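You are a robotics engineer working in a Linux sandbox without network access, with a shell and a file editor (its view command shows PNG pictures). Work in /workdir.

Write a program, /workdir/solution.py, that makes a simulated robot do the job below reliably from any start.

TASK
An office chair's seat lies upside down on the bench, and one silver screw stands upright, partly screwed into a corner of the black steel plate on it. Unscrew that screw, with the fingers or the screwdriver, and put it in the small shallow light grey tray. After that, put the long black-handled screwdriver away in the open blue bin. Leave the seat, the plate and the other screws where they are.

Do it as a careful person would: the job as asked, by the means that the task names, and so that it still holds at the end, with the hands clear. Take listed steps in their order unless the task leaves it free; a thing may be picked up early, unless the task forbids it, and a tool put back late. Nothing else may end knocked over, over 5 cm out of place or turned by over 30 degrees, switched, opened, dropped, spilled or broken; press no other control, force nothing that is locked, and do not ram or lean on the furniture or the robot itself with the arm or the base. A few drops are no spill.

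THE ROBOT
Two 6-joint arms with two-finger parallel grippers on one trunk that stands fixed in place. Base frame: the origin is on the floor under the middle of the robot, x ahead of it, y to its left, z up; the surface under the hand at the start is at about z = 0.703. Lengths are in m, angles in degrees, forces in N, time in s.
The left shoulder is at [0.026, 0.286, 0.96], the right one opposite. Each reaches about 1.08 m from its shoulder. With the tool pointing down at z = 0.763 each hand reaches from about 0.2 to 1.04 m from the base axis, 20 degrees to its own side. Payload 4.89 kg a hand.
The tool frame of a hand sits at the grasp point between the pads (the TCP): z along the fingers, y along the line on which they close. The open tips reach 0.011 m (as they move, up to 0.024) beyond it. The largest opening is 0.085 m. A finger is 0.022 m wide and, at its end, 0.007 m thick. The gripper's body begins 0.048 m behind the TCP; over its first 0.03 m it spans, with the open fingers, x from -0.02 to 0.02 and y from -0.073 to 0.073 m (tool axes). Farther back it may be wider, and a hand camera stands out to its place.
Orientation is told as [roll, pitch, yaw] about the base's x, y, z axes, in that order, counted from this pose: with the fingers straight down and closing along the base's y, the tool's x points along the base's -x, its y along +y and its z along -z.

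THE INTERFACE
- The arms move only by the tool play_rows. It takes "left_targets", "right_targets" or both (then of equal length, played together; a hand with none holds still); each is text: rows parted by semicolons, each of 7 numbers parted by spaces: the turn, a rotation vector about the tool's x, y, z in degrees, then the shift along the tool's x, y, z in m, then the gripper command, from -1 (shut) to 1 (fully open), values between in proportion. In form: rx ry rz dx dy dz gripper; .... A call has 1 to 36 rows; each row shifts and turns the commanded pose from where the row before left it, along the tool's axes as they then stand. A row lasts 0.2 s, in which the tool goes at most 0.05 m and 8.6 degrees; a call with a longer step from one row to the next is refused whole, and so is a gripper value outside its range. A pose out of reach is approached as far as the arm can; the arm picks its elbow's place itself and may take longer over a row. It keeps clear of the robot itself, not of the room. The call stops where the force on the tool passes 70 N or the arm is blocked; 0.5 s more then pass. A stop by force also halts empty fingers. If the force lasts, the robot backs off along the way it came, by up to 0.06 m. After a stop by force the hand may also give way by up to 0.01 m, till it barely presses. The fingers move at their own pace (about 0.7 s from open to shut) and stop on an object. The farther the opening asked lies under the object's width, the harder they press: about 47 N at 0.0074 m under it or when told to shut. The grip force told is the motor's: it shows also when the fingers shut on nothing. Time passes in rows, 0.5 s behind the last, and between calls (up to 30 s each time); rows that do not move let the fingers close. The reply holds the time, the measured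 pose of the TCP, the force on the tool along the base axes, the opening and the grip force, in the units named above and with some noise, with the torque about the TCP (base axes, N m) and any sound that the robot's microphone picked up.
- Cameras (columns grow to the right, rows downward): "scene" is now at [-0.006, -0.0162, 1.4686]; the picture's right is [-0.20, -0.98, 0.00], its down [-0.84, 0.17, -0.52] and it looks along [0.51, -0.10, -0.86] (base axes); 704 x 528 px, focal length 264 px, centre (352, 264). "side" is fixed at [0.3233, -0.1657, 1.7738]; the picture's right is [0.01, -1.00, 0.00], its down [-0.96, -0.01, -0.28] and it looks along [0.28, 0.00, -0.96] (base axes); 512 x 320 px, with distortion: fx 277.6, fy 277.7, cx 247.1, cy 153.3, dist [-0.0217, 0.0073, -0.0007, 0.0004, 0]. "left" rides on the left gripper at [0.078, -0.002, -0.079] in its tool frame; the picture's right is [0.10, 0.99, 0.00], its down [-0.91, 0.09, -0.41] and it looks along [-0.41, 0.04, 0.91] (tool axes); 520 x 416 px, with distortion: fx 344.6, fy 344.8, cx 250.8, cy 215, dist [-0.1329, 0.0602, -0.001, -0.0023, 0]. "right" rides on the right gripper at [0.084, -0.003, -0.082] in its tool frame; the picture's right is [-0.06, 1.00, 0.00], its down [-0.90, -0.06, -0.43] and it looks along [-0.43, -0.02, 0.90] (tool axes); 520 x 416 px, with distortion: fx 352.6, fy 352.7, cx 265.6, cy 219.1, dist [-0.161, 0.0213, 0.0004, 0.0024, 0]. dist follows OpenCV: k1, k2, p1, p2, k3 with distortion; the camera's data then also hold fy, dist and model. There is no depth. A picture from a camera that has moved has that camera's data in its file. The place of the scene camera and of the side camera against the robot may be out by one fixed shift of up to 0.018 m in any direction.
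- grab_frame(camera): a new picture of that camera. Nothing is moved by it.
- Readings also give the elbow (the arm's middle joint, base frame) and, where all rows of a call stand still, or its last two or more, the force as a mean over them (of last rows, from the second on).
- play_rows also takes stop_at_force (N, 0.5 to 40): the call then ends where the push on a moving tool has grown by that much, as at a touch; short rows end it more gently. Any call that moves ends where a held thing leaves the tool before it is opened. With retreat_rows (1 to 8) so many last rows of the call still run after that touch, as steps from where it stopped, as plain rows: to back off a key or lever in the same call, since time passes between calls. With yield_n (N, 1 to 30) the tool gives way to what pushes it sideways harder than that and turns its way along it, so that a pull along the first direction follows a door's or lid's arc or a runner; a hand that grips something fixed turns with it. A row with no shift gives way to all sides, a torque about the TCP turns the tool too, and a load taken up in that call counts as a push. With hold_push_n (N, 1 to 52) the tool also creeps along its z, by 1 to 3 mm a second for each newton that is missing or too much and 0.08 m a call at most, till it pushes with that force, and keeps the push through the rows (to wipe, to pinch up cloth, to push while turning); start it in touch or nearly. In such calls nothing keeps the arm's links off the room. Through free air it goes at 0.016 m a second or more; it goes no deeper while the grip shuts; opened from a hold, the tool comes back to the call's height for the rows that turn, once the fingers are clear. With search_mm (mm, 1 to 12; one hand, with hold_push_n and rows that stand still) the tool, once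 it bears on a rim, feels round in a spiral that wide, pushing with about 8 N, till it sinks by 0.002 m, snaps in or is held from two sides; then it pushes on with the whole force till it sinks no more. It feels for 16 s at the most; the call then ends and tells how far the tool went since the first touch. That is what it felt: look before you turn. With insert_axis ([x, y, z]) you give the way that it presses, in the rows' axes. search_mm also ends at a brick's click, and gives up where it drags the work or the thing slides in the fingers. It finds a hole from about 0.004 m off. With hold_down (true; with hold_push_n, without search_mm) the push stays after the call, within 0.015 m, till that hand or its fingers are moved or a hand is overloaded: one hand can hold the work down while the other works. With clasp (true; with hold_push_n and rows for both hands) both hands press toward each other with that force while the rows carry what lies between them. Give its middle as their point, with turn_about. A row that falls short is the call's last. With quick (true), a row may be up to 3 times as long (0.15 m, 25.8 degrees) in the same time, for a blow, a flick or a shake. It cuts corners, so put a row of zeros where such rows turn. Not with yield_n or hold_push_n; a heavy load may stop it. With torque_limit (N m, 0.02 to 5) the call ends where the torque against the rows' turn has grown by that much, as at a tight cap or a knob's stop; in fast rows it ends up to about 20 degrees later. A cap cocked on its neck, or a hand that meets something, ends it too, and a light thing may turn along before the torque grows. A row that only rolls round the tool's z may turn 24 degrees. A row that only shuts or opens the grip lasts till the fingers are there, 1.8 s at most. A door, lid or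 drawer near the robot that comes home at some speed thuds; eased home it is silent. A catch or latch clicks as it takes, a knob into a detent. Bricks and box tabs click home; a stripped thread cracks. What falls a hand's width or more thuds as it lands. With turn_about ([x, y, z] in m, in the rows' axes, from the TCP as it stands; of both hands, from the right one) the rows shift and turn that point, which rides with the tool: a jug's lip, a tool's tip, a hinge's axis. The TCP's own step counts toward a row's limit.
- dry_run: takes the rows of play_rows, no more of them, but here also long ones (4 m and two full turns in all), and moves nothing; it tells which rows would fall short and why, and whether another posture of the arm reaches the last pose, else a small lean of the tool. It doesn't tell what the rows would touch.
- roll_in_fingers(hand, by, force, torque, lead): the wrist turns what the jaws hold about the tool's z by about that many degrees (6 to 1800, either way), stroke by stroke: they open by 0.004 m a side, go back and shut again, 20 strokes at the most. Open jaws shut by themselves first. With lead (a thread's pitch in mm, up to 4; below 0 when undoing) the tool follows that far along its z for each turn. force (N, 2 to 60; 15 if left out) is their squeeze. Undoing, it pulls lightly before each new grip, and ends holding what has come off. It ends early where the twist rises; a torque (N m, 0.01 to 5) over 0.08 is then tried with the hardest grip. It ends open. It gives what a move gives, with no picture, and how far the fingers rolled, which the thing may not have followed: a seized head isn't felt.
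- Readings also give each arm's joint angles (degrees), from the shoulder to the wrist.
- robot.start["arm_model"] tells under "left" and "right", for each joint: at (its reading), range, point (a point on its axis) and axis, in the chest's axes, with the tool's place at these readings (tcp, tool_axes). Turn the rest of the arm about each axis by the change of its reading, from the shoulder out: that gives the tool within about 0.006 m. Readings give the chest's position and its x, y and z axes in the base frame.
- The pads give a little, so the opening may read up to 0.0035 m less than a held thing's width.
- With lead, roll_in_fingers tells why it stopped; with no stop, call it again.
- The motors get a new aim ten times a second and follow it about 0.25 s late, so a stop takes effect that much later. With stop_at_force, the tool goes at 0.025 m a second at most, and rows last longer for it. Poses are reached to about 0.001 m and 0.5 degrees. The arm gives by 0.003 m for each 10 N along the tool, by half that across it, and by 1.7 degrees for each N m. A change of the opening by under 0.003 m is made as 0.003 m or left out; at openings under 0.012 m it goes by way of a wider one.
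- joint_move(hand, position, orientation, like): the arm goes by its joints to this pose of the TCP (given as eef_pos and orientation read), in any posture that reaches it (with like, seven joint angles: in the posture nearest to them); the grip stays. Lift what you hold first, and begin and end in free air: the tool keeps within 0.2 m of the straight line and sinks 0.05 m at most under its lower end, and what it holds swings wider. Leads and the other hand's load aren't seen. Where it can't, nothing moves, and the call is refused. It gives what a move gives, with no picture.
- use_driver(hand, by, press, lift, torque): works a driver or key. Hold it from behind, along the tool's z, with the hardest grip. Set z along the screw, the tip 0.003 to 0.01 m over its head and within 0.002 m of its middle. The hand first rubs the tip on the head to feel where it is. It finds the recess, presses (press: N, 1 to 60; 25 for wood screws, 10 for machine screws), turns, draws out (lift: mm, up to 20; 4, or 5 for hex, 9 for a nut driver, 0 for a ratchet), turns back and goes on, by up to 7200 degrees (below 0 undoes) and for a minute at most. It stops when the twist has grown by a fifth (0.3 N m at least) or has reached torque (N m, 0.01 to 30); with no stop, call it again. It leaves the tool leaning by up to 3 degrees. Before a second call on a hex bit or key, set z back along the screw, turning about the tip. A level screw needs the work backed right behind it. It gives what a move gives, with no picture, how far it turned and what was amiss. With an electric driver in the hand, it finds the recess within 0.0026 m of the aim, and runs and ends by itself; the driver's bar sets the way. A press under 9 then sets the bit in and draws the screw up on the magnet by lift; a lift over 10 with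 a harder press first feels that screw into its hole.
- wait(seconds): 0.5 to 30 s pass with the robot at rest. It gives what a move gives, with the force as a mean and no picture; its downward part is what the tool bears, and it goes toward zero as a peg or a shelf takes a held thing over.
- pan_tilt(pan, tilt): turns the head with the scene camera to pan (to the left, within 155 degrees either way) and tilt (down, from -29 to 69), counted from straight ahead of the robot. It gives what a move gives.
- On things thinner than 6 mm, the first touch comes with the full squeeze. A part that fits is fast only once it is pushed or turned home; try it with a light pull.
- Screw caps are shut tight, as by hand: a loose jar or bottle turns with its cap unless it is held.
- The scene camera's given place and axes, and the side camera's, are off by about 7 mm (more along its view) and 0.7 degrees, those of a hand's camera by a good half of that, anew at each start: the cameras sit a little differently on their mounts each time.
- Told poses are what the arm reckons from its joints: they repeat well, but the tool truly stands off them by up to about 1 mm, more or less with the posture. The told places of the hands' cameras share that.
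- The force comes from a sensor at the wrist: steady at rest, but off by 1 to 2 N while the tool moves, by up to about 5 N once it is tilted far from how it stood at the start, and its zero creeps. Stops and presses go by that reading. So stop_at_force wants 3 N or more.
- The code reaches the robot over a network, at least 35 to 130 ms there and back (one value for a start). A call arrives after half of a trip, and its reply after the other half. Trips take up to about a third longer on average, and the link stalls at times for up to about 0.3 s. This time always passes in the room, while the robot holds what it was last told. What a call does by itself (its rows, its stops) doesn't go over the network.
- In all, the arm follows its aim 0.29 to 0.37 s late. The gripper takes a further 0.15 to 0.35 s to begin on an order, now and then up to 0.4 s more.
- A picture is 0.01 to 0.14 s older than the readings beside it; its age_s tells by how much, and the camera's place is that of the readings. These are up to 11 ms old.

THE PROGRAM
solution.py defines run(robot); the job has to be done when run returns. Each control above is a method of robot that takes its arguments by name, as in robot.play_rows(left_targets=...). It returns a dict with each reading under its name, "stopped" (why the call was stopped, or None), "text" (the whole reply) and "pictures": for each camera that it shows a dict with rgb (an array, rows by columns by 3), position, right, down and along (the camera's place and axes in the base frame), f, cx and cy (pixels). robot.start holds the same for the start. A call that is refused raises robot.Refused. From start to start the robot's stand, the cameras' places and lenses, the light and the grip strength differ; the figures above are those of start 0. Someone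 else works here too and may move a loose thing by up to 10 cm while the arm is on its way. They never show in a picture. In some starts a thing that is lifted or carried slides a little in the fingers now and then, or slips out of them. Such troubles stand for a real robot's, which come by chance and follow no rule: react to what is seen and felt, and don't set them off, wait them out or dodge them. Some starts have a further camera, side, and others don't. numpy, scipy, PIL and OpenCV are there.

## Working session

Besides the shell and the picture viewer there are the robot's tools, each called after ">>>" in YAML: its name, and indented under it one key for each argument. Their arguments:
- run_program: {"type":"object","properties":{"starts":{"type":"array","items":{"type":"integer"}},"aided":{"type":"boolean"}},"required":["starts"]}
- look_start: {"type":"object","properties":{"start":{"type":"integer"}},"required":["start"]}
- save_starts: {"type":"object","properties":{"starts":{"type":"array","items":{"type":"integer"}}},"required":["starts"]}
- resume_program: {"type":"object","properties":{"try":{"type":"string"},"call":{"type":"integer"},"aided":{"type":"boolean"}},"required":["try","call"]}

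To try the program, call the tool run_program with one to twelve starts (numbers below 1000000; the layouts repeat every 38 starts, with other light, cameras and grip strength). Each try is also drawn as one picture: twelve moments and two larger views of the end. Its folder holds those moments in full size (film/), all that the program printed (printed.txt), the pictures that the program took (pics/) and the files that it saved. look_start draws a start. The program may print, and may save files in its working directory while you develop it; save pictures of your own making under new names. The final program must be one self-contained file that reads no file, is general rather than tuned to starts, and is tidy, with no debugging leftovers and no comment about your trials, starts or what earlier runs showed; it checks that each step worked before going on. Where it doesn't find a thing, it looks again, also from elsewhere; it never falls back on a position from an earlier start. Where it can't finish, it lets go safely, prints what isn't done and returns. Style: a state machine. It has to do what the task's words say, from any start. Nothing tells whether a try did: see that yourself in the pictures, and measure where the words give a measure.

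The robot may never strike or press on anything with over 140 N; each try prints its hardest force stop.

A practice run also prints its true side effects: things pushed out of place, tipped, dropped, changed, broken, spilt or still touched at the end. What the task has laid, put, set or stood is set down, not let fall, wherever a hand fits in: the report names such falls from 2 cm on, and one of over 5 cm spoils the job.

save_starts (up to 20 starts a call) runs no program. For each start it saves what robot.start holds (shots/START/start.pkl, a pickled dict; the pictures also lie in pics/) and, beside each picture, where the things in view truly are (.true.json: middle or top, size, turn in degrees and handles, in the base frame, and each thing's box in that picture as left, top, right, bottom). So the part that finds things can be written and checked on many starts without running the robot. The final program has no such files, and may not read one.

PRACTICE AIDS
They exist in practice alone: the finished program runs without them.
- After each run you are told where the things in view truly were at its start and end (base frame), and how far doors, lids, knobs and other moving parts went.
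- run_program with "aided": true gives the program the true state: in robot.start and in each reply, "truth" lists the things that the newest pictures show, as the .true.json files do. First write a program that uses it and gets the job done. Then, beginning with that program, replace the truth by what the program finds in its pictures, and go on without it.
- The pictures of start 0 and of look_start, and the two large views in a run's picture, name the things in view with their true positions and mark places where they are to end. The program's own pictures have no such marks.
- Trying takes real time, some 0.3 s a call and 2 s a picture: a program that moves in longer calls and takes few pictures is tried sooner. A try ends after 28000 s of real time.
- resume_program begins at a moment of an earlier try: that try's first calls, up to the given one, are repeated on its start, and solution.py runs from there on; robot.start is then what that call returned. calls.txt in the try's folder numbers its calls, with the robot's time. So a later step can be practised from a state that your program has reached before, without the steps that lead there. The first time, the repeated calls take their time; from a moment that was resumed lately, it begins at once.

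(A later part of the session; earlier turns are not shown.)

```bash
cd /workdir; mkdir -p dev v; cat > dev/tab.py <<'E'
import pickle,json,glob,numpy as np,cv2,os
for s in range(38):
    d=pickle.load(open(f'shots/{s}/start.pkl','rb'))
    f=f'shots/{s}/pics/000_scene.true.json'
    t=json.load(open(f))['things'] if os.path.exists(f) else []
    print(s,list(d['pictures']),d['left_eef_pos'],d['right_eef_pos'],d['head pan, tilt'],d['left_orientation'],d['pictures']['scene']['f'] if 'scene' in d['pictures'] else None)
    for x in t:
        if any(k in x['name'] for k in('driver','bin','tray','seat','plate')): print('    ',x['name'],x['centre'],x.get('size'),x.get('yaw'),x.get('tilt'),x.get('foot_top_z'))
    print('    ',sorted(set(x['name'] for x in t)))
E
python3 dev/tab.py; ls shots/21 shots/21/pics
```

```text
0 ['scene', 'right', 'left', 'side'] [0.5369, 0.1615, 1.0535] [0.6504, -0.4033, 1.0823] [-11.4, 58.8] [0.0, 0.0, 0.0] 264.5
     long cross-head screwdriver [0.888, 0.012, 0.791] [0.034, 0.034, 0.217] 175.0 88 [0.77, 0.812]
     blue parts bin [0.452, -0.129, 0.762] [0.156, 0.232, 0.118] -87.0 0 [0.703, 0.821]
     ['blue parts bin', 'castor wheel', 'chair castor', 'flat washer', 'long cross-head screwdriver', 'machine screw', 'mobile phone', 'sponge']
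1 ['scene', 'right', 'left', 'side'] [0.5194, 0.2105, 1.1396] [0.5095, -0.2339, 1.1161] [-17.7, 61.6] [0.0, 0.0, 0.0] 274.3
     long cross-head screwdriver [0.848, 0.15, 0.792] [0.034, 0.034, 0.217] -176.0 88 [0.771, 0.814]
     blue parts bin [0.443, -0.035, 0.765] [0.151, 0.25, 0.121] -98.0 0 [0.705, 0.826]
     ['blue parts bin', 'castor wheel', 'chair castor', 'long cross-head screwdriver', 'machine screw', 'mobile phone', 'sponge']
2 ['scene', 'right', 'left', 'side'] [0.6356, 0.2658, 1.1031] [0.5064, -0.2408, 1.089] [-7.1, 53.9] [0.0, 0.1, 0.1] 360.3
     long cross-head screwdriver [0.852, 0.073, 0.789] [0.034, 0.034, 0.217] 176.0 88 [0.768, 0.81]
     blue parts bin [0.44, -0.036, 0.765] [0.139, 0.222, 0.129] -105.0 0 [0.701, 0.829]
     screw tray [0.682, -0.166, 0.712] [0.13, 0.1, 0.022] -88.0 0 [0.701, 0.723]
     ['blue parts bin', 'castor wheel', 'chair castor', 'gas lift', 'gas lift outer tube', 'long cross-head screwdriver', 'machine screw', 'mobile phone', 'screw tray', 'tilt tension knob']
3 ['scene', 'right', 'left', 'side'] [0.5251, 0.1948, 1.0571] [0.6714, -0.3805, 1.0685] [3.8, 55.9] [0.0, 0.0, -0.1] 265.5
     long cross-head screwdriver [0.924, 0.049, 0.779] [0.034, 0.034, 0.217] -27.0 88 [0.757, 0.8]
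     blue parts bin [0.488, -0.059, 0.756] [0.158, 0.229, 0.131] -93.0 0 [0.691, 0.822]
     ['blue parts bin', 'castor wheel', 'chair castor', 'flat washer', 'long cross-head screwdriver', 'machine screw', 'mobile phone', 'sponge']
4 ['scene', 'right', 'left', 'side'] [0.5736, 0.284, 1.0744] [0.5863, -0.1333, 1.096] [-9.4, 53.2] [0.0, 0.0, 0.0] 280.3
     long cross-head screwdriver [0.87, 0.226, 0.792] [0.034, 0.034, 0.217] 1.0 88 [0.771, 0.813]
     blue parts bin [0.447, 0.033, 0.769] [0.162, 0.224, 0.131] -102.0 0 [0.704, 0.835]
     screw tray [0.736, -0.066, 0.715] [0.13, 0.1, 0.022] -82.0 0 [0.704, 0.726]
     ['blue parts bin', 'castor wheel', 'chair castor', 'gas lift outer tube', 'long cross-head screwdriver', 'machine screw', 'mobile phone', 'screw tray', 'sponge', 'tilt tension knob']
5 ['scene', 'right', 'left', 'side'] [0.507, 0.2375, 1.1154] [0.5412, -0.1466, 1.0521] [25.0, 53.7] [0.0, 0.0, 0.0] 305.8
     long cross-head screwdriver [0.848, 0.183, 0.78] [0.034, 0.034, 0.217] -27.0 88 [0.759, 0.801]
     blue parts bin [0.445, 0.037, 0.754] [0.143, 0.222, 0.124] -74.0 0 [0.692, 0.816]
     screw tray [0.709, -0.089, 0.703] [0.13, 0.1, 0.022] -88.0 0 [0.692, 0.714]
     ['blue parts bin', 'castor wheel', 'chair castor', 'flat washer', 'long cross-head screwdriver', 'machine screw', 'mobile phone', 'screw tray', 'sponge']
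6 ['scene', 'right', 'left', 'side'] [0.53, 0.182, 1.0791] [0.5517, -0.236, 1.0607] [18.8, 51.8] [0.0, 0.0, 0.0] 298.5
     long cross-head screwdriver [0.922, 0.097, 0.787] [0.034, 0.034, 0.217] 170.0 88 [0.765, 0.808]
     blue parts bin [0.496, -0.024, 0.765] [0.148, 0.228, 0.132] -114.0 0 [0.699, 0.831]
     screw tray [0.744, -0.178, 0.71] [0.13, 0.1, 0.022] -82.0 0 [0.699, 0.721]
     ['blue parts bin', 'castor wheel', 'chair castor', 'long cross-head screwdriver', 'machine screw', 'mobile phone', 'screw tray', 'sponge']
7 ['scene', 'right', 'left', 'side'] [0.6321, 0.3075, 1.0697] [0.5377, -0.1595, 1.0523] [-5.9, 49.5] [0.0, 0.0, 0.0] 274.1
     long cross-head screwdriver [0.875, 0.093, 0.786] [0.034, 0.034, 0.217] 4.0 88 [0.765, 0.807]
     blue parts bin [0.463, -0.058, 0.765] [0.154, 0.253, 0.134] -94.0 0 [0.698, 0.832]
     screw tray [0.704, -0.157, 0.709] [0.13, 0.1, 0.022] -101.0 0 [0.698, 0.72]
     ['blue parts bin', 'castor wheel', 'chair castor', 'gas lift', 'gas lift outer tube', 'long cross-head screwdriver', 'machine screw', 'mobile phone', 'screw tray', 'tilt tension knob']
8 ['scene', 'right', 'left', 'side'] [0.533, 0.1735, 1.1004] [0.5302, -0.3183, 1.1018] [15.1, 45.6] [0.0, 0.0, 0.0] 280.3
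     long cross-head screwdriver [0.869, 0.031, 0.787] [0.034, 0.034, 0.217] -30.0 88 [0.766, 0.808]
     blue parts bin [0.444, -0.056, 0.765] [0.14, 0.249, 0.132] -91.0 0 [0.699, 0.831]
     screw tray [0.689, -0.202, 0.71] [0.13, 0.1, 0.022] -87.0 0 [0.699, 0.721]
     ['blue parts bin', 'castor wheel', 'chair castor', 'long cross-head screwdriver', 'machine screw', 'mobile phone', 'screw tray', 'sponge', 'tilt tension knob']
9 ['scene', 'right', 'left', 'side'] [0.5258, 0.1948, 1.1287] [0.6244, -0.2721, 1.062] [-18.9, 50.9] [0.0, 0.0, 0.0] 305.4
     long cross-head screwdriver [0.946, 0.056, 0.797] [0.034, 0.034, 0.217] 175.0 88 [0.775, 0.818]
     blue parts bin [0.499, -0.086, 0.773] [0.142, 0.247, 0.129] -79.0 0 [0.709, 0.837]
     screw tray [0.761, -0.203, 0.72] [0.13, 0.1, 0.022] -88.0 0 [0.709, 0.731]
     ['blue parts bin', 'castor wheel', 'chair castor', 'flat washer', 'long cross-head screwdriver', 'machine screw', 'screw tray', 'sponge']
10 ['scene', 'right', 'left', 'side'] [0.507, 0.2386, 1.0761] [0.5398, -0.1509, 1.1207] [-14.6, 60.6] [0.0, 0.0, 0.0] 336.3
     long cross-head screwdriver [0.876, 0.148, 0.78] [0.034, 0.034, 0.217] -155.0 88 [0.758, 0.801]
     blue parts bin [0.453, -0.047, 0.75] [0.152, 0.253, 0.116] -104.0 0 [0.692, 0.808]
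     ['blue parts bin', 'castor wheel', 'chair castor', 'long cross-head screwdriver', 'machine screw', 'mobile phone', 'tilt tension knob']
11 ['scene', 'right', 'left', 'side'] [0.5433, 0.2581, 1.093] [0.5437, -0.1373, 1.1425] [20.6, 56.0] [0.0, 0.0, 0.0] 294.9
     long cross-head screwdriver [0.901, 0.195, 0.796] [0.034, 0.034, 0.217] -170.0 88 [0.775, 0.817]
     blue parts bin [0.458, -0.006, 0.769] [0.14, 0.238, 0.122] -106.0 0 [0.708, 0.83]
     ['blue parts bin', 'castor wheel', 'chair castor', 'long cross-head screwdriver', 'machine screw', 'mobile phone', 'tilt tension knob']
12 ['scene', 'right', 'left', 'side'] [0.5237, 0.2011, 1.0578] [0.4944, -0.2636, 1.1347] [-9.7, 57.2] [-0.1, -0.1, 0.1] 280.1
     long cross-head screwdriver [0.902, 0.029, 0.787] [0.034, 0.034, 0.217] -177.0 88 [0.766, 0.808]
     blue parts bin [0.428, -0.1, 0.765] [0.151, 0.219, 0.133] -89.0 0 [0.699, 0.831]
     ['blue parts bin', 'castor wheel', 'long cross-head screwdriver', 'mobile phone']
13 ['scene', 'right', 'left', 'side'] [0.5845, 0.3834, 1.1017] [0.6035, -0.1762, 1.073] [23.7, 55.8] [0.0, 0.0, 0.0] 276.3
     long cross-head screwdriver [0.901, 0.185, 0.783] [0.034, 0.034, 0.217] -177.0 88 [0.762, 0.804]
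     blue parts bin [0.486, -0.019, 0.755] [0.144, 0.225, 0.12] -99.0 0 [0.695, 0.815]
     screw tray [0.766, -0.071, 0.706] [0.13, 0.1, 0.022] -98.0 0 [0.695, 0.717]
     ['blue parts bin', 'castor wheel', 'chair castor', 'gas lift outer tube', 'long cross-head screwdriver', 'machine screw', 'mobile phone', 'screw tray', 'sponge', 'tilt tension knob']
14 ['scene', 'right', 'left', 'side'] [0.5802, 0.2459, 1.1321] [0.6232, -0.2939, 1.1032] [11.3, 57.5] [0.0, 0.0, 0.1] 316.4
     long cross-head screwdriver [0.86, 0.066, 0.786] [0.034, 0.034, 0.217] -167.0 88 [0.764, 0.807]
     blue parts bin [0.447, -0.053, 0.759] [0.161, 0.231, 0.124] -93.0 0 [0.698, 0.821]
     screw tray [0.694, -0.2, 0.709] [0.13, 0.1, 0.022] -93.0 0 [0.698, 0.72]
     ['blue parts bin', 'castor wheel', 'chair castor', 'flat washer', 'gas lift outer tube', 'long cross-head screwdriver', 'machine screw', 'screw tray']
15 ['scene', 'right', 'left', 'side'] [0.5054, 0.2425, 1.0756] [0.5664, -0.27, 1.0471] [-4.2, 50.5] [0.0, -0.1, 0.1] 337.0
     long cross-head screwdriver [0.866, 0.06, 0.782] [0.034, 0.034, 0.217] -175.0 88 [0.761, 0.803]
     blue parts bin [0.445, -0.107, 0.759] [0.156, 0.25, 0.13] -91.0 0 [0.694, 0.824]
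     screw tray [0.686, -0.198, 0.705] [0.13, 0.1, 0.022] -89.0 0 [0.694, 0.716]
     ['blue parts bin', 'castor wheel', 'chair castor', 'flat washer', 'long cross-head screwdriver', 'machine screw', 'mobile phone', 'screw tray', 'sponge']
16 ['scene', 'right', 'left', 'side'] [0.5475, 0.2819, 1.1308] [0.5401, -0.1492, 1.0631] [-9.7, 51.4] [0.0, 0.0, 0.0] 318.1
     long cross-head screwdriver [0.841, 0.158, 0.791] [0.034, 0.034, 0.217] -158.0 88 [0.77, 0.812]
     blue parts bin [0.451, -0.062, 0.769] [0.155, 0.224, 0.132] -71.0 0 [0.703, 0.835]
     screw tray [0.728, -0.111, 0.714] [0.13, 0.1, 0.022] -73.0 0 [0.703, 0.725]
     ['blue parts bin', 'castor wheel', 'chair castor', 'gas lift outer tube', 'long cross-head screwdriver', 'machine screw', 'mobile phone', 'screw tray', 'tilt tension knob']
17 ['scene', 'right', 'left', 'side'] [0.5511, 0.1016, 1.117] [0.5441, -0.3716, 1.069] [-12.7, 49.6] [0.0, 0.0, 0.0] 330.7
     long cross-head screwdriver [0.855, -0.055, 0.797] [0.034, 0.034, 0.217] -36.0 88 [0.775, 0.818]
     blue parts bin [0.407, -0.154, 0.773] [0.141, 0.239, 0.128] -95.0 0 [0.709, 0.837]
     screw tray [0.676, -0.28, 0.72] [0.13, 0.1, 0.022] -103.0 0 [0.709, 0.731]
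     ['blue parts bin', 'castor wheel', 'chair castor', 'flat washer', 'long cross-head screwdriver', 'machine screw', 'mobile phone', 'screw tray', 'sponge']
18 ['scene', 'right', 'left', 'side'] [0.5724, 0.2736, 1.0649] [0.526, -0.1952, 1.1209] [-13.4, 58.6] [0.0, 0.1, 0.1] 272.2
     long cross-head screwdriver [0.826, 0.121, 0.796] [0.034, 0.034, 0.217] 172.0 88 [0.775, 0.817]
     blue parts bin [0.425, -0.011, 0.769] [0.154, 0.231, 0.122] -100.0 0 [0.708, 0.83]
     screw tray [0.692, -0.131, 0.719] [0.13, 0.1, 0.022] -72.0 0 [0.708, 0.73]
     ['blue parts bin', 'castor wheel', 'chair castor', 'gas lift', 'gas lift outer tube', 'long cross-head screwdriver', 'machine screw', 'mobile phone', 'screw tray', 'tilt housing', 'tilt tension knob']
19 ['scene', 'right', 'left', 'side'] [0.5951, 0.1978, 1.139] [0.6094, -0.3639, 1.1023] [8.3, 53.3] [0.0, 0.0, 0.0] 299.8
     long cross-head screwdriver [0.88, 0.012, 0.794] [0.034, 0.034, 0.217] -5.0 88 [0.773, 0.816]
     blue parts bin [0.47, -0.128, 0.773] [0.155, 0.225, 0.133] -89.0 0 [0.706, 0.84]
     screw tray [0.716, -0.213, 0.717] [0.13, 0.1, 0.022] -88.0 0 [0.706, 0.728]
     ['blue parts bin', 'castor wheel', 'chair castor', 'gas lift outer tube', 'long cross-head screwdriver', 'machine screw', 'mobile phone', 'screw tray', 'sponge']
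20 ['scene', 'right', 'left', 'side'] [0.5584, 0.2893, 1.0809] [0.6385, -0.2196, 1.0956] [-10.1, 47.9] [-0.1, 0.1, 0.0] 280.3
     long cross-head screwdriver [0.856, 0.114, 0.787] [0.034, 0.034, 0.217] -175.0 88 [0.766, 0.809]
     blue parts bin [0.458, -0.08, 0.759] [0.155, 0.219, 0.12] -88.0 0 [0.699, 0.819]
     screw tray [0.716, -0.135, 0.71] [0.13, 0.1, 0.022] -81.0 0 [0.699, 0.721]
     ['blue parts bin', 'castor wheel', 'chair castor', 'gas lift outer tube', 'long cross-head screwdriver', 'machine screw', 'mobile phone', 'screw tray', 'tilt tension knob']
21 ['scene', 'right', 'left', 'side'] [0.5153, 0.3786, 1.1252] [0.5349, -0.1674, 1.1468] [7.0, 57.5] [0.0, 0.0, 0.0] 320.7
     []
22 ['scene', 'right', 'left', 'side'] [0.62, 0.3353, 1.1172] [0.5519, -0.0999, 1.0641] [-0.4, 50.2] [0.0, 0.0, 0.0] 292.3
     long cross-head screwdriver [0.856, 0.229, 0.787] [0.034, 0.034, 0.217] -171.0 88 [0.766, 0.808]
     blue parts bin [0.432, 0.007, 0.759] [0.157, 0.231, 0.121] -87.0 0 [0.699, 0.82]
     screw tray [0.731, -0.033, 0.71] [0.13, 0.1, 0.022] -89.0 0 [0.699, 0.721]
     ['blue parts bin', 'castor wheel', 'chair castor', 'gas lift', 'gas lift outer tube', 'long cross-head screwdriver', 'machine screw', 'screw tray', 'tilt tension knob']
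23 ['scene', 'right', 'left', 'side'] [0.6747, 0.3232, 1.0474] [0.6154, -0.2106, 1.0465] [-11.2, 45.7] [0.0, -0.1, 0.0] 285.9
     long cross-head screwdriver [0.932, 0.033, 0.787] [0.034, 0.034, 0.217] 170.0 88 [0.766, 0.808]
     blue parts bin [0.498, -0.052, 0.761] [0.143, 0.224, 0.124] -95.0 0 [0.699, 0.823]
     screw tray [0.752, -0.194, 0.71] [0.13, 0.1, 0.022] -81.0 0 [0.699, 0.721]
     ['blue parts bin', 'castor wheel', 'chair castor', 'gas lift outer tube', 'long cross-head screwdriver', 'machine screw', 'mobile phone', 'screw tray', 'tilt tension knob']
24 ['scene', 'right', 'left', 'side'] [0.5334, 0.1725, 1.083] [0.5877, -0.3995, 1.0283] [-2.9, 52.1] [0.0, 0.0, -0.1] 348.0
     long cross-head screwdriver [0.929, -0.033, 0.782] [0.034, 0.034, 0.217] -16.0 88 [0.761, 0.803]
     blue parts bin [0.468, -0.119, 0.752] [0.152, 0.217, 0.117] -108.0 0 [0.694, 0.811]
     screw tray [0.74, -0.252, 0.705] [0.13, 0.1, 0.022] -96.0 0 [0.694, 0.716]
     scrubbing brush [0.545, -0.673, 0.736] [0.163, 0.063, 0.084] -105.0 0 [0.694, 0.778]
     ['blue parts bin', 'castor wheel', 'chair castor', 'long cross-head screwdriver', 'machine screw', 'mobile phone', 'screw tray', 'scrubbing brush', 'sponge']
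25 ['scene', 'right', 'left', 'side'] [0.5776, 0.2531, 1.1467] [0.6573, -0.3553, 1.1121] [3.1, 58.9] [0.0, 0.0, 0.0] 313.1
     long cross-head screwdriver [0.877, 0.009, 0.792] [0.034, 0.034, 0.217] -171.0 88 [0.77, 0.813]
     blue parts bin [0.42, -0.067, 0.767] [0.147, 0.232, 0.127] -100.0 0 [0.704, 0.83]
     screw tray [0.661, -0.221, 0.715] [0.13, 0.1, 0.022] -89.0 0 [0.704, 0.726]
     ['blue parts bin', 'castor wheel', 'chair castor', 'flat washer', 'long cross-head screwdriver', 'machine screw', 'screw tray']
26 ['scene', 'right', 'left', 'side'] [0.67, 0.41, 1.0941] [0.6029, -0.2459, 1.1154] [19.4, 58.3] [0.0, 0.0, 0.0] 299.4
     long cross-head screwdriver [0.889, 0.14, 0.789] [0.034, 0.034, 0.217] -161.0 88 [0.768, 0.81]
     blue parts bin [0.44, -0.029, 0.762] [0.141, 0.228, 0.121] -103.0 0 [0.701, 0.822]
     ['blue parts bin', 'castor wheel', 'chair castor', 'gas lift', 'gas lift outer tube', 'long cross-head screwdriver', 'machine screw', 'mobile phone', 'sponge', 'tilt housing', 'tilt tension knob']
27 ['scene', 'right', 'left', 'side'] [0.5937, 0.2221, 1.0243] [0.5374, -0.1581, 1.0504] [-10.7, 53.6] [0.0, 0.0, 0.0] 329.4
     long cross-head screwdriver [0.874, 0.108, 0.78] [0.034, 0.034, 0.217] 1.0 88 [0.758, 0.801]
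     blue parts bin [0.464, -0.044, 0.752] [0.144, 0.234, 0.12] -79.0 0 [0.692, 0.812]
     screw tray [0.702, -0.173, 0.703] [0.13, 0.1, 0.022] -82.0 0 [0.692, 0.714]
     ['blue parts bin', 'castor wheel', 'chair castor', 'gas lift', 'gas lift outer tube', 'long cross-head screwdriver', 'machine screw', 'mobile phone', 'screw tray', 'tilt housing', 'tilt tension knob']
28 ['scene', 'right', 'left', 'side'] [0.534, 0.3261, 1.1243] [0.6735, -0.3022, 1.0503] [9.0, 44.1] [0.0, 0.0, -0.1] 263.1
     long cross-head screwdriver [0.855, 0.137, 0.792] [0.034, 0.034, 0.217] -180.0 88 [0.771, 0.814]
     blue parts bin [0.437, -0.039, 0.764] [0.144, 0.236, 0.118] -99.0 0 [0.704, 0.823]
     screw tray [0.72, -0.137, 0.715] [0.13, 0.1, 0.022] -69.0 0 [0.704, 0.726]
     ['blue parts bin', 'castor wheel', 'chair castor', 'flat washer', 'long cross-head screwdriver', 'machine screw', 'screw tray', 'sponge']
29 ['scene', 'right', 'left', 'side'] [0.5927, 0.2462, 1.1455] [0.6379, -0.3302, 1.0616] [-20.4, 46.3] [0.1, 0.1, 0.0] 344.8
     long cross-head screwdriver [0.915, 0.022, 0.79] [0.034, 0.034, 0.217] -23.0 88 [0.769, 0.811]
     blue parts bin [0.47, -0.112, 0.764] [0.152, 0.223, 0.125] -92.0 0 [0.702, 0.826]
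     screw tray [0.726, -0.2, 0.713] [0.13, 0.1, 0.022] -108.0 0 [0.702, 0.724]
     ['blue parts bin', 'castor wheel', 'chair castor', 'flat washer', 'long cross-head screwdriver', 'machine screw', 'screw tray', 'sponge']
30 ['scene', 'right', 'left', 'side'] [0.5355, 0.1653, 1.0985] [0.5122, -0.2272, 1.1461] [3.1, 46.5] [0.0, 0.0, -0.1] 316.3
     long cross-head screwdriver [0.939, 0.053, 0.785] [0.034, 0.034, 0.217] -162.0 88 [0.764, 0.806]
     blue parts bin [0.466, -0.049, 0.762] [0.141, 0.241, 0.13] -101.0 0 [0.697, 0.827]
     ['blue parts bin', 'long cross-head screwdriver', 'mobile phone']
31 ['scene', 'right', 'left', 'side'] [0.6923, 0.2504, 1.036] [0.5762, -0.273, 1.0645] [-23.0, 46.0] [0.1, -0.1, -0.2] 306.9
     long cross-head screwdriver [0.883, -0.007, 0.781] [0.034, 0.034, 0.217] -40.0 88 [0.76, 0.802]
     blue parts bin [0.457, -0.124, 0.752] [0.155, 0.25, 0.118] -85.0 0 [0.693, 0.811]
     screw tray [0.705, -0.27, 0.704] [0.13, 0.1, 0.022] -112.0 0 [0.693, 0.715]
     ['blue parts bin', 'castor wheel', 'chair castor', 'gas lift', 'gas lift outer tube', 'long cross-head screwdriver', 'machine screw', 'mobile phone', 'screw tray', 'tilt housing', 'tilt tension knob']
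32 ['scene', 'right', 'left', 'side'] [0.5536, 0.2392, 1.1551] [0.5521, -0.2653, 1.131] [14.9, 50.7] [0.0, 0.0, -0.1] 288.1
     long cross-head screwdriver [0.87, 0.009, 0.79] [0.034, 0.034, 0.217] 15.0 88 [0.769, 0.812]
     blue parts bin [0.416, -0.097, 0.77] [0.159, 0.231, 0.135] -94.0 0 [0.702, 0.837]
     screw tray [0.684, -0.217, 0.713] [0.13, 0.1, 0.022] -81.0 0 [0.702, 0.724]
     ['blue parts bin', 'castor wheel', 'chair castor', 'long cross-head screwdriver', 'machine screw', 'mobile phone', 'screw tray']
33 ['scene', 'right', 'left', 'side'] [0.5185, 0.3519, 1.1127] [0.5455, -0.129, 1.1357] [23.0, 50.9] [0.0, 0.0, 0.0] 286.0
     long cross-head screwdriver [0.864, 0.18, 0.789] [0.034, 0.034, 0.217] -170.0 88 [0.768, 0.81]
     blue parts bin [0.463, -0.029, 0.765] [0.145, 0.237, 0.128] -86.0 0 [0.701, 0.829]
     ['blue parts bin', 'castor wheel', 'long cross-head screwdriver', 'mobile phone']
34 ['scene', 'right', 'left', 'side'] [0.5159, 0.2196, 1.1354] [0.5724, -0.2879, 1.0903] [-12.9, 57.3] [0.0, 0.1, 0.0] 300.0
     long cross-head screwdriver [0.884, 0.087, 0.783] [0.034, 0.034, 0.217] -171.0 88 [0.762, 0.805]
     blue parts bin [0.478, -0.042, 0.761] [0.142, 0.249, 0.13] -82.0 0 [0.695, 0.826]
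     screw tray [0.724, -0.166, 0.706] [0.13, 0.1, 0.022] -110.0 0 [0.695, 0.717]
     ['blue parts bin', 'castor wheel', 'chair castor', 'long cross-head screwdriver', 'machine screw', 'mobile phone', 'screw tray', 'sponge']
35 ['scene', 'right', 'left', 'side'] [0.5094, 0.2345, 1.0793] [0.5163, -0.2182, 1.108] [-7.8, 61.4] [0.0, 0.0, 0.0] 285.1
     long cross-head screwdriver [0.873, 0.11, 0.784] [0.034, 0.034, 0.217] 170.0 88 [0.763, 0.805]
     blue parts bin [0.442, -0.031, 0.757] [0.14, 0.238, 0.122] -104.0 0 [0.696, 0.819]
     ['blue parts bin', 'castor wheel', 'chair castor', 'long cross-head screwdriver', 'machine screw', 'mobile phone', 'tilt tension knob']
36 ['scene', 'right', 'left', 'side'] [0.5906, 0.2274, 1.0652] [0.6409, -0.3503, 1.0515] [-21.7, 63.4] [0.0, 0.0, 0.1] 277.5
     long cross-head screwdriver [0.907, 0.052, 0.786] [0.034, 0.034, 0.217] 162.0 88 [0.765, 0.807]
     blue parts bin [0.477, -0.103, 0.763] [0.156, 0.253, 0.129] -89.0 0 [0.698, 0.827]
     screw tray [0.726, -0.178, 0.709] [0.13, 0.1, 0.022] -88.0 0 [0.698, 0.72]
     ['blue parts bin', 'castor wheel', 'chair castor', 'flat washer', 'long cross-head screwdriver', 'machine screw', 'mobile phone', 'screw tray', 'sponge']
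37 ['scene', 'right', 'left', 'side'] [0.5603, 0.2449, 1.0699] [0.5786, -0.2388, 1.1246] [-20.9, 46.6] [0.0, 0.0, 0.0] 308.0
     long cross-head screwdriver [0.895, 0.045, 0.781] [0.034, 0.034, 0.217] 172.0 88 [0.76, 0.802]
     blue parts bin [0.459, -0.108, 0.76] [0.15, 0.246, 0.135] -77.0 0 [0.693, 0.828]
     ['blue parts bin', 'castor wheel', 'chair castor', 'long cross-head screwdriver', 'machine screw', 'mobile phone']
shots/21:
pics
start.pkl

shots/21/pics:
000_left.json
000_left.png
000_right.json
000_right.png
000_scene.json
000_scene.png
000_side.json
000_side.png
```

```bash
cd /workdir; cat > dev/m.py <<'E'
import pickle,cv2,numpy as np,sys
def ld(s): return pickle.load(open(f'/workdir/shots/{s}/start.pkl','rb'))
def grid(ims,n):
    h=max(i.shape[0] for i in ims);w=max(i.shape[1] for i in ims)
    r=-(-len(ims)//n);o=np.zeros((r*h,n*w,3),np.uint8)
    for k,i in enumerate(ims):
        if i.ndim==2:i=np.dstack([i]*3)
        o[k//n*h:k//n*h+i.shape[0],k%n*w:k%n*w+i.shape[1]]=i
    return o
def save(f,im): cv2.imwrite(f,im[...,::-1] if im.ndim==3 else im)
def lab(im,t):
    im=np.ascontiguousarray(im).copy();cv2.putText(im,str(t),(4,16),0,0.55,(255,255,0),2);return im
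E
cd dev; python3 -c "
from m import *
save('../v/a.png',grid([lab(ld(s)['pictures']['left']['rgb'],s) for s in (2,7,18,22,23,26,27,31,19)],3))
save('../v/b.png',grid([lab(cv2.resize(ld(s)['pictures']['side']['rgb'][0:240,60:380],None,fx=2,fy=2,interpolation=cv2.INTER_CUBIC),s) for s in (2,3,7,18,22,23,26,27,31)],3))
"; cd ..; python3 -c "
import json
for s in (18,26,27,31):
  print(s)
  for x in json.load(open(f'shots/{s}/pics/000_left.true.json'))['things']:
    if 'castor' not in x['name']: print('  ',x)
"
```

```text
18
   {'name': 'long cross-head screwdriver', 'centre': [0.826, 0.121, 0.796], 'size': [0.034, 0.034, 0.217], 'yaw': 172.0, 'tilt': 88, 'foot_top_z': [0.775, 0.817], 'box': [112, 263, 149, 386]}
   {'name': 'blue parts bin', 'centre': [0.425, -0.011, 0.769], 'size': [0.154, 0.231, 0.122], 'yaw': -100.0, 'tilt': 0, 'foot_top_z': [0.708, 0.83], 'handles': [[0.314, 0.009, 0.771]], 'box': [-14, -24, 104, 129]}
   {'name': 'mobile phone', 'centre': [0.545, 0.267, 0.713], 'size': [0.078, 0.162, 0.009], 'yaw': 29.0, 'tilt': 0, 'foot_top_z': [0.708, 0.717], 'box': [186, 70, 325, 173]}
   {'name': 'tilt tension knob', 'centre': [0.882, 0.242, 0.867], 'handles': [[0.882, 0.242, 0.871]], 'moves': 'turns', 'axis': [0.0, 0.0, -1.0], 'pivot': [0.882, 0.242, 0.871], 'now': 0.0, 'shut_open': [0.0, 720.0], 'box': [177, 387, 231, 442]}
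   {'name': 'gas lift outer tube', 'centre': [0.967, 0.265, 1.099], 'moves': 'slides', 'axis': [0.0, 0.0, -1.0], 'now': -0.0, 'shut_open': [0.0, 0.1]}
   {'name': 'machine screw', 'centre': [0.847, 0.179, 0.793], 'size': [0.014, 0.013, 0.029], 'yaw': -75.0, 'tilt': 0, 'foot_top_z': [0.779, 0.807], 'box': [161, 343, 173, 361]}
   {'name': 'gas lift', 'centre': [0.967, 0.265, 0.917], 'size': [0.028, 0.028, 0.18], 'yaw': -91.0, 'tilt': 0, 'foot_top_z': [0.827, 1.007]}
   {'name': 'machine screw', 'centre': [0.67, -0.159, 0.717], 'size': [0.014, 0.013, 0.029], 'yaw': -13.0, 'tilt': 81, 'foot_top_z': [0.705, 0.728]}
   {'name': 'machine screw', 'centre': [0.897, 0.333, 0.788], 'size': [0.014, 0.013, 0.029], 'yaw': 95.0, 'tilt': 81, 'foot_top_z': [0.776, 0.799], 'box': [270, 374, 281, 393]}
   {'name': 'tilt housing', 'centre': [0.925, 0.253, 0.813], 'moves': 'turns', 'axis': [-0.27, 0.96, 0.0], 'pivot': [0.965, 0.264, 0.809], 'now': -0.0, 'shut_open': [0.0, 10.0], 'box': [178, 349, 256, 442]}
   {'name': 'machine screw', 'centre': [0.673, -0.105, 0.717], 'size': [0.014, 0.013, 0.029], 'yaw': -130.0, 'tilt': 81, 'foot_top_z': [0.705, 0.728], 'box': [-13, 186, 5, 200]}
   {'name': 'screw tray', 'centre': [0.692, -0.131, 0.719], 'size': [0.13, 0.1, 0.022], 'yaw': -72.0, 'tilt': 0, 'foot_top_z': [0.708, 0.73], 'box': [-15, 163, 26, 238]}
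26
   {'name': 'long cross-head screwdriver', 'centre': [0.889, 0.14, 0.789], 'size': [0.034, 0.034, 0.217], 'yaw': -161.0, 'tilt': 88, 'foot_top_z': [0.768, 0.81], 'box': [-25, 212, 43, 305]}
   {'name': 'blue parts bin', 'centre': [0.44, -0.029, 0.762], 'size': [0.141, 0.228, 0.121], 'yaw': -103.0, 'tilt': 0, 'foot_top_z': [0.701, 0.822], 'handles': [[0.332, -0.004, 0.764]]}
   {'name': 'gas lift outer tube', 'centre': [0.974, 0.306, 1.092], 'moves': 'slides', 'axis': [0.0, 0.0, -1.0], 'now': -0.0, 'shut_open': [0.0, 0.1]}
   {'name': 'tilt tension knob', 'centre': [0.892, 0.276, 0.86], 'handles': [[0.892, 0.276, 0.864]], 'moves': 'turns', 'axis': [0.0, 0.0, -1.0], 'pivot': [0.892, 0.276, 0.864], 'now': 0.0, 'shut_open': [0.0, 720.0], 'box': [82, 299, 145, 364]}
   {'name': 'gas lift', 'centre': [0.974, 0.306, 0.91], 'size': [0.028, 0.028, 0.18], 'yaw': -86.0, 'tilt': 0, 'foot_top_z': [0.82, 1.0], 'box': [113, 368, 163, 442]}
   {'name': 'machine screw', 'centre': [0.9, 0.368, 0.781], 'size': [0.014, 0.013, 0.029], 'yaw': 99.0, 'tilt': 81, 'foot_top_z': [0.769, 0.792], 'box': [193, 288, 209, 309]}
   {'name': 'tilt housing', 'centre': [0.933, 0.291, 0.807], 'moves': 'turns', 'axis': [-0.34, 0.94, 0.0], 'pivot': [0.973, 0.305, 0.802], 'now': -0.0, 'shut_open': [0.0, 10.0], 'box': [87, 261, 196, 387]}
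   {'name': 'machine screw', 'centre': [0.862, 0.211, 0.786], 'size': [0.014, 0.013, 0.029], 'yaw': -70.0, 'tilt': 0, 'foot_top_z': [0.772, 0.801], 'box': [67, 265, 82, 282]}
   {'name': 'mobile phone', 'centre': [0.561, 0.324, 0.705], 'size': [0.068, 0.163, 0.009], 'yaw': 40.0, 'tilt': 0, 'foot_top_z': [0.701, 0.71], 'box': [98, -33, 236, 80]}
   {'name': 'sponge', 'centre': [0.575, -0.367, 0.717], 'corners': [[0.621, -0.339, 0.73], [0.567, -0.314, 0.73], [0.528, -0.395, 0.718], [0.582, -0.42, 0.73]], 'top_z': 0.733}
   {'name': 'machine screw', 'centre': [0.688, -0.141, 0.71], 'size': [0.014, 0.013, 0.029], 'yaw': -13.0, 'tilt': 81, 'foot_top_z': [0.698, 0.721]}
27
   {'name': 'long cross-head screwdriver', 'centre': [0.874, 0.108, 0.78], 'size': [0.034, 0.034, 0.217], 'yaw': 1.0, 'tilt': 88, 'foot_top_z': [0.758, 0.801], 'box': [178, 316, 214, 450]}
   {'name': 'blue parts bin', 'centre': [0.464, -0.044, 0.752], 'size': [0.144, 0.234, 0.12], 'yaw': -79.0, 'tilt': 0, 'foot_top_z': [0.692, 0.812], 'handles': [[0.352, -0.066, 0.754]], 'box': [-16, -15, 132, 172]}
   {'name': 'mobile phone', 'centre': [0.557, 0.21, 0.696], 'size': [0.077, 0.163, 0.008], 'yaw': -29.0, 'tilt': 0, 'foot_top_z': [0.692, 0.7], 'box': [190, 44, 352, 172]}
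   {'name': 'tilt tension knob', 'centre': [0.903, 0.218, 0.851], 'handles': [[0.903, 0.218, 0.855]], 'moves': 'turns', 'axis': [0.0, 0.0, -1.0], 'pivot': [0.903, 0.218, 0.855], 'now': 0.0, 'shut_open': [0.0, 720.0], 'box': [253, 423, 308, 451]}
   {'name': 'machine screw', 'centre': [0.87, 0.154, 0.777], 'size': [0.014, 0.013, 0.029], 'yaw': -73.0, 'tilt': 0, 'foot_top_z': [0.763, 0.791], 'box': [222, 377, 233, 397]}
   {'name': 'machine screw', 'centre': [0.675, -0.196, 0.701], 'size': [0.014, 0.013, 0.029], 'yaw': -23.0, 'tilt': 81, 'foot_top_z': [0.689, 0.712]}
   {'name': 'machine screw', 'centre': [0.688, -0.143, 0.701], 'size': [0.014, 0.013, 0.029], 'yaw': -140.0, 'tilt': 81, 'foot_top_z': [0.689, 0.712], 'box': [-3, 218, 17, 233]}
   {'name': 'screw tray', 'centre': [0.702, -0.173, 0.703], 'size': [0.13, 0.1, 0.022], 'yaw': -82.0, 'tilt': 0, 'foot_top_z': [0.692, 0.714], 'box': [-17, 197, 40, 275]}
   {'name': 'machine screw', 'centre': [0.712, -0.202, 0.701], 'size': [0.014, 0.013, 0.029], 'yaw': -20.0, 'tilt': 81, 'foot_top_z': [0.689, 0.712], 'box': [-17, 241, -12, 249]}
   {'name': 'machine screw', 'centre': [0.719, -0.153, 0.701], 'size': [0.014, 0.013, 0.029], 'yaw': 15.0, 'tilt': 81, 'foot_top_z': [0.689, 0.712], 'box': [-1, 241, 18, 252]}
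   {'name': 'gas lift outer tube', 'centre': [0.987, 0.243, 1.083], 'moves': 'slides', 'axis': [0.0, 0.0, -1.0], 'now': -0.0, 'shut_open': [0.0, 0.1]}
   {'name': 'gas lift', 'centre': [0.987, 0.243, 0.901], 'size': [0.028, 0.028, 0.18], 'yaw': -89.0, 'tilt': 0, 'foot_top_z': [0.811, 0.991]}
   {'name': 'tilt housing', 'centre': [0.945, 0.23, 0.797], 'moves': 'turns', 'axis': [-0.29, 0.96, 0.0], 'pivot': [0.985, 0.242, 0.793], 'now': -0.0, 'shut_open': [0.0, 10.0], 'box': [241, 377, 333, 451]}
31
   {'name': 'long cross-head screwdriver', 'centre': [0.883, -0.007, 0.781], 'size': [0.034, 0.034, 0.217], 'yaw': -40.0, 'tilt': 88, 'foot_top_z': [0.76, 0.802], 'box': [-5, 242, 96, 370]}
   {'name': 'blue parts bin', 'centre': [0.457, -0.124, 0.752], 'size': [0.155, 0.25, 0.118], 'yaw': -85.0, 'tilt': 0, 'foot_top_z': [0.693, 0.811], 'handles': [[0.336, -0.135, 0.754]], 'box': [-20, -17, 21, 39]}
   {'name': 'tilt tension knob', 'centre': [0.936, 0.104, 0.852], 'handles': [[0.936, 0.104, 0.856]], 'moves': 'turns', 'axis': [0.0, 0.0, -1.0], 'pivot': [0.936, 0.104, 0.856], 'now': 0.0, 'shut_open': [0.0, 720.0], 'box': [100, 357, 156, 427]}
   {'name': 'gas lift outer tube', 'centre': [1.022, 0.121, 1.084], 'moves': 'slides', 'axis': [0.0, 0.0, -1.0], 'now': -0.0, 'shut_open': [0.0, 0.1]}
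   {'name': 'machine screw', 'centre': [0.67, -0.276, 0.702], 'size': [0.014, 0.013, 0.029], 'yaw': -53.0, 'tilt': 81, 'foot_top_z': [0.691, 0.713]}
   {'name': 'mobile phone', 'centre': [0.604, 0.11, 0.697], 'size': [0.076, 0.161, 0.008], 'yaw': 34.0, 'tilt': 0, 'foot_top_z': [0.693, 0.702], 'box': [69, -17, 216, 121]}
   {'name': 'gas lift', 'centre': [1.022, 0.121, 0.903], 'size': [0.028, 0.028, 0.18], 'yaw': -95.0, 'tilt': 0, 'foot_top_z': [0.813, 0.993], 'box': [138, 429, 157, 434]}
   {'name': 'machine screw', 'centre': [0.957, 0.194, 0.773], 'size': [0.014, 0.013, 0.029], 'yaw': 91.0, 'tilt': 81, 'foot_top_z': [0.762, 0.784], 'box': [209, 348, 223, 370]}
   {'name': 'machine screw', 'centre': [0.699, -0.3, 0.702], 'size': [0.014, 0.013, 0.029], 'yaw': -50.0, 'tilt': 81, 'foot_top_z': [0.691, 0.713]}
   {'name': 'machine screw', 'centre': [0.708, -0.237, 0.702], 'size': [0.014, 0.013, 0.029], 'yaw': -170.0, 'tilt': 81, 'foot_top_z': [0.691, 0.713]}
   {'name': 'screw tray', 'centre': [0.705, -0.27, 0.704], 'size': [0.13, 0.1, 0.022], 'yaw': -112.0, 'tilt': 0, 'foot_top_z': [0.693, 0.715]}
   {'name': 'machine screw', 'centre': [0.73, -0.261, 0.702], 'size': [0.014, 0.013, 0.029], 'yaw': -15.0, 'tilt': 81, 'foot_top_z': [0.691, 0.713]}
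   {'name': 'tilt housing', 'centre': [0.979, 0.112, 0.799], 'moves': 'turns', 'axis': [-0.2, 0.98, 0.0], 'pivot': [1.021, 0.121, 0.794], 'now': -0.0, 'shut_open': [0.0, 10.0], 'box': [128, 315, 199, 435]}
```

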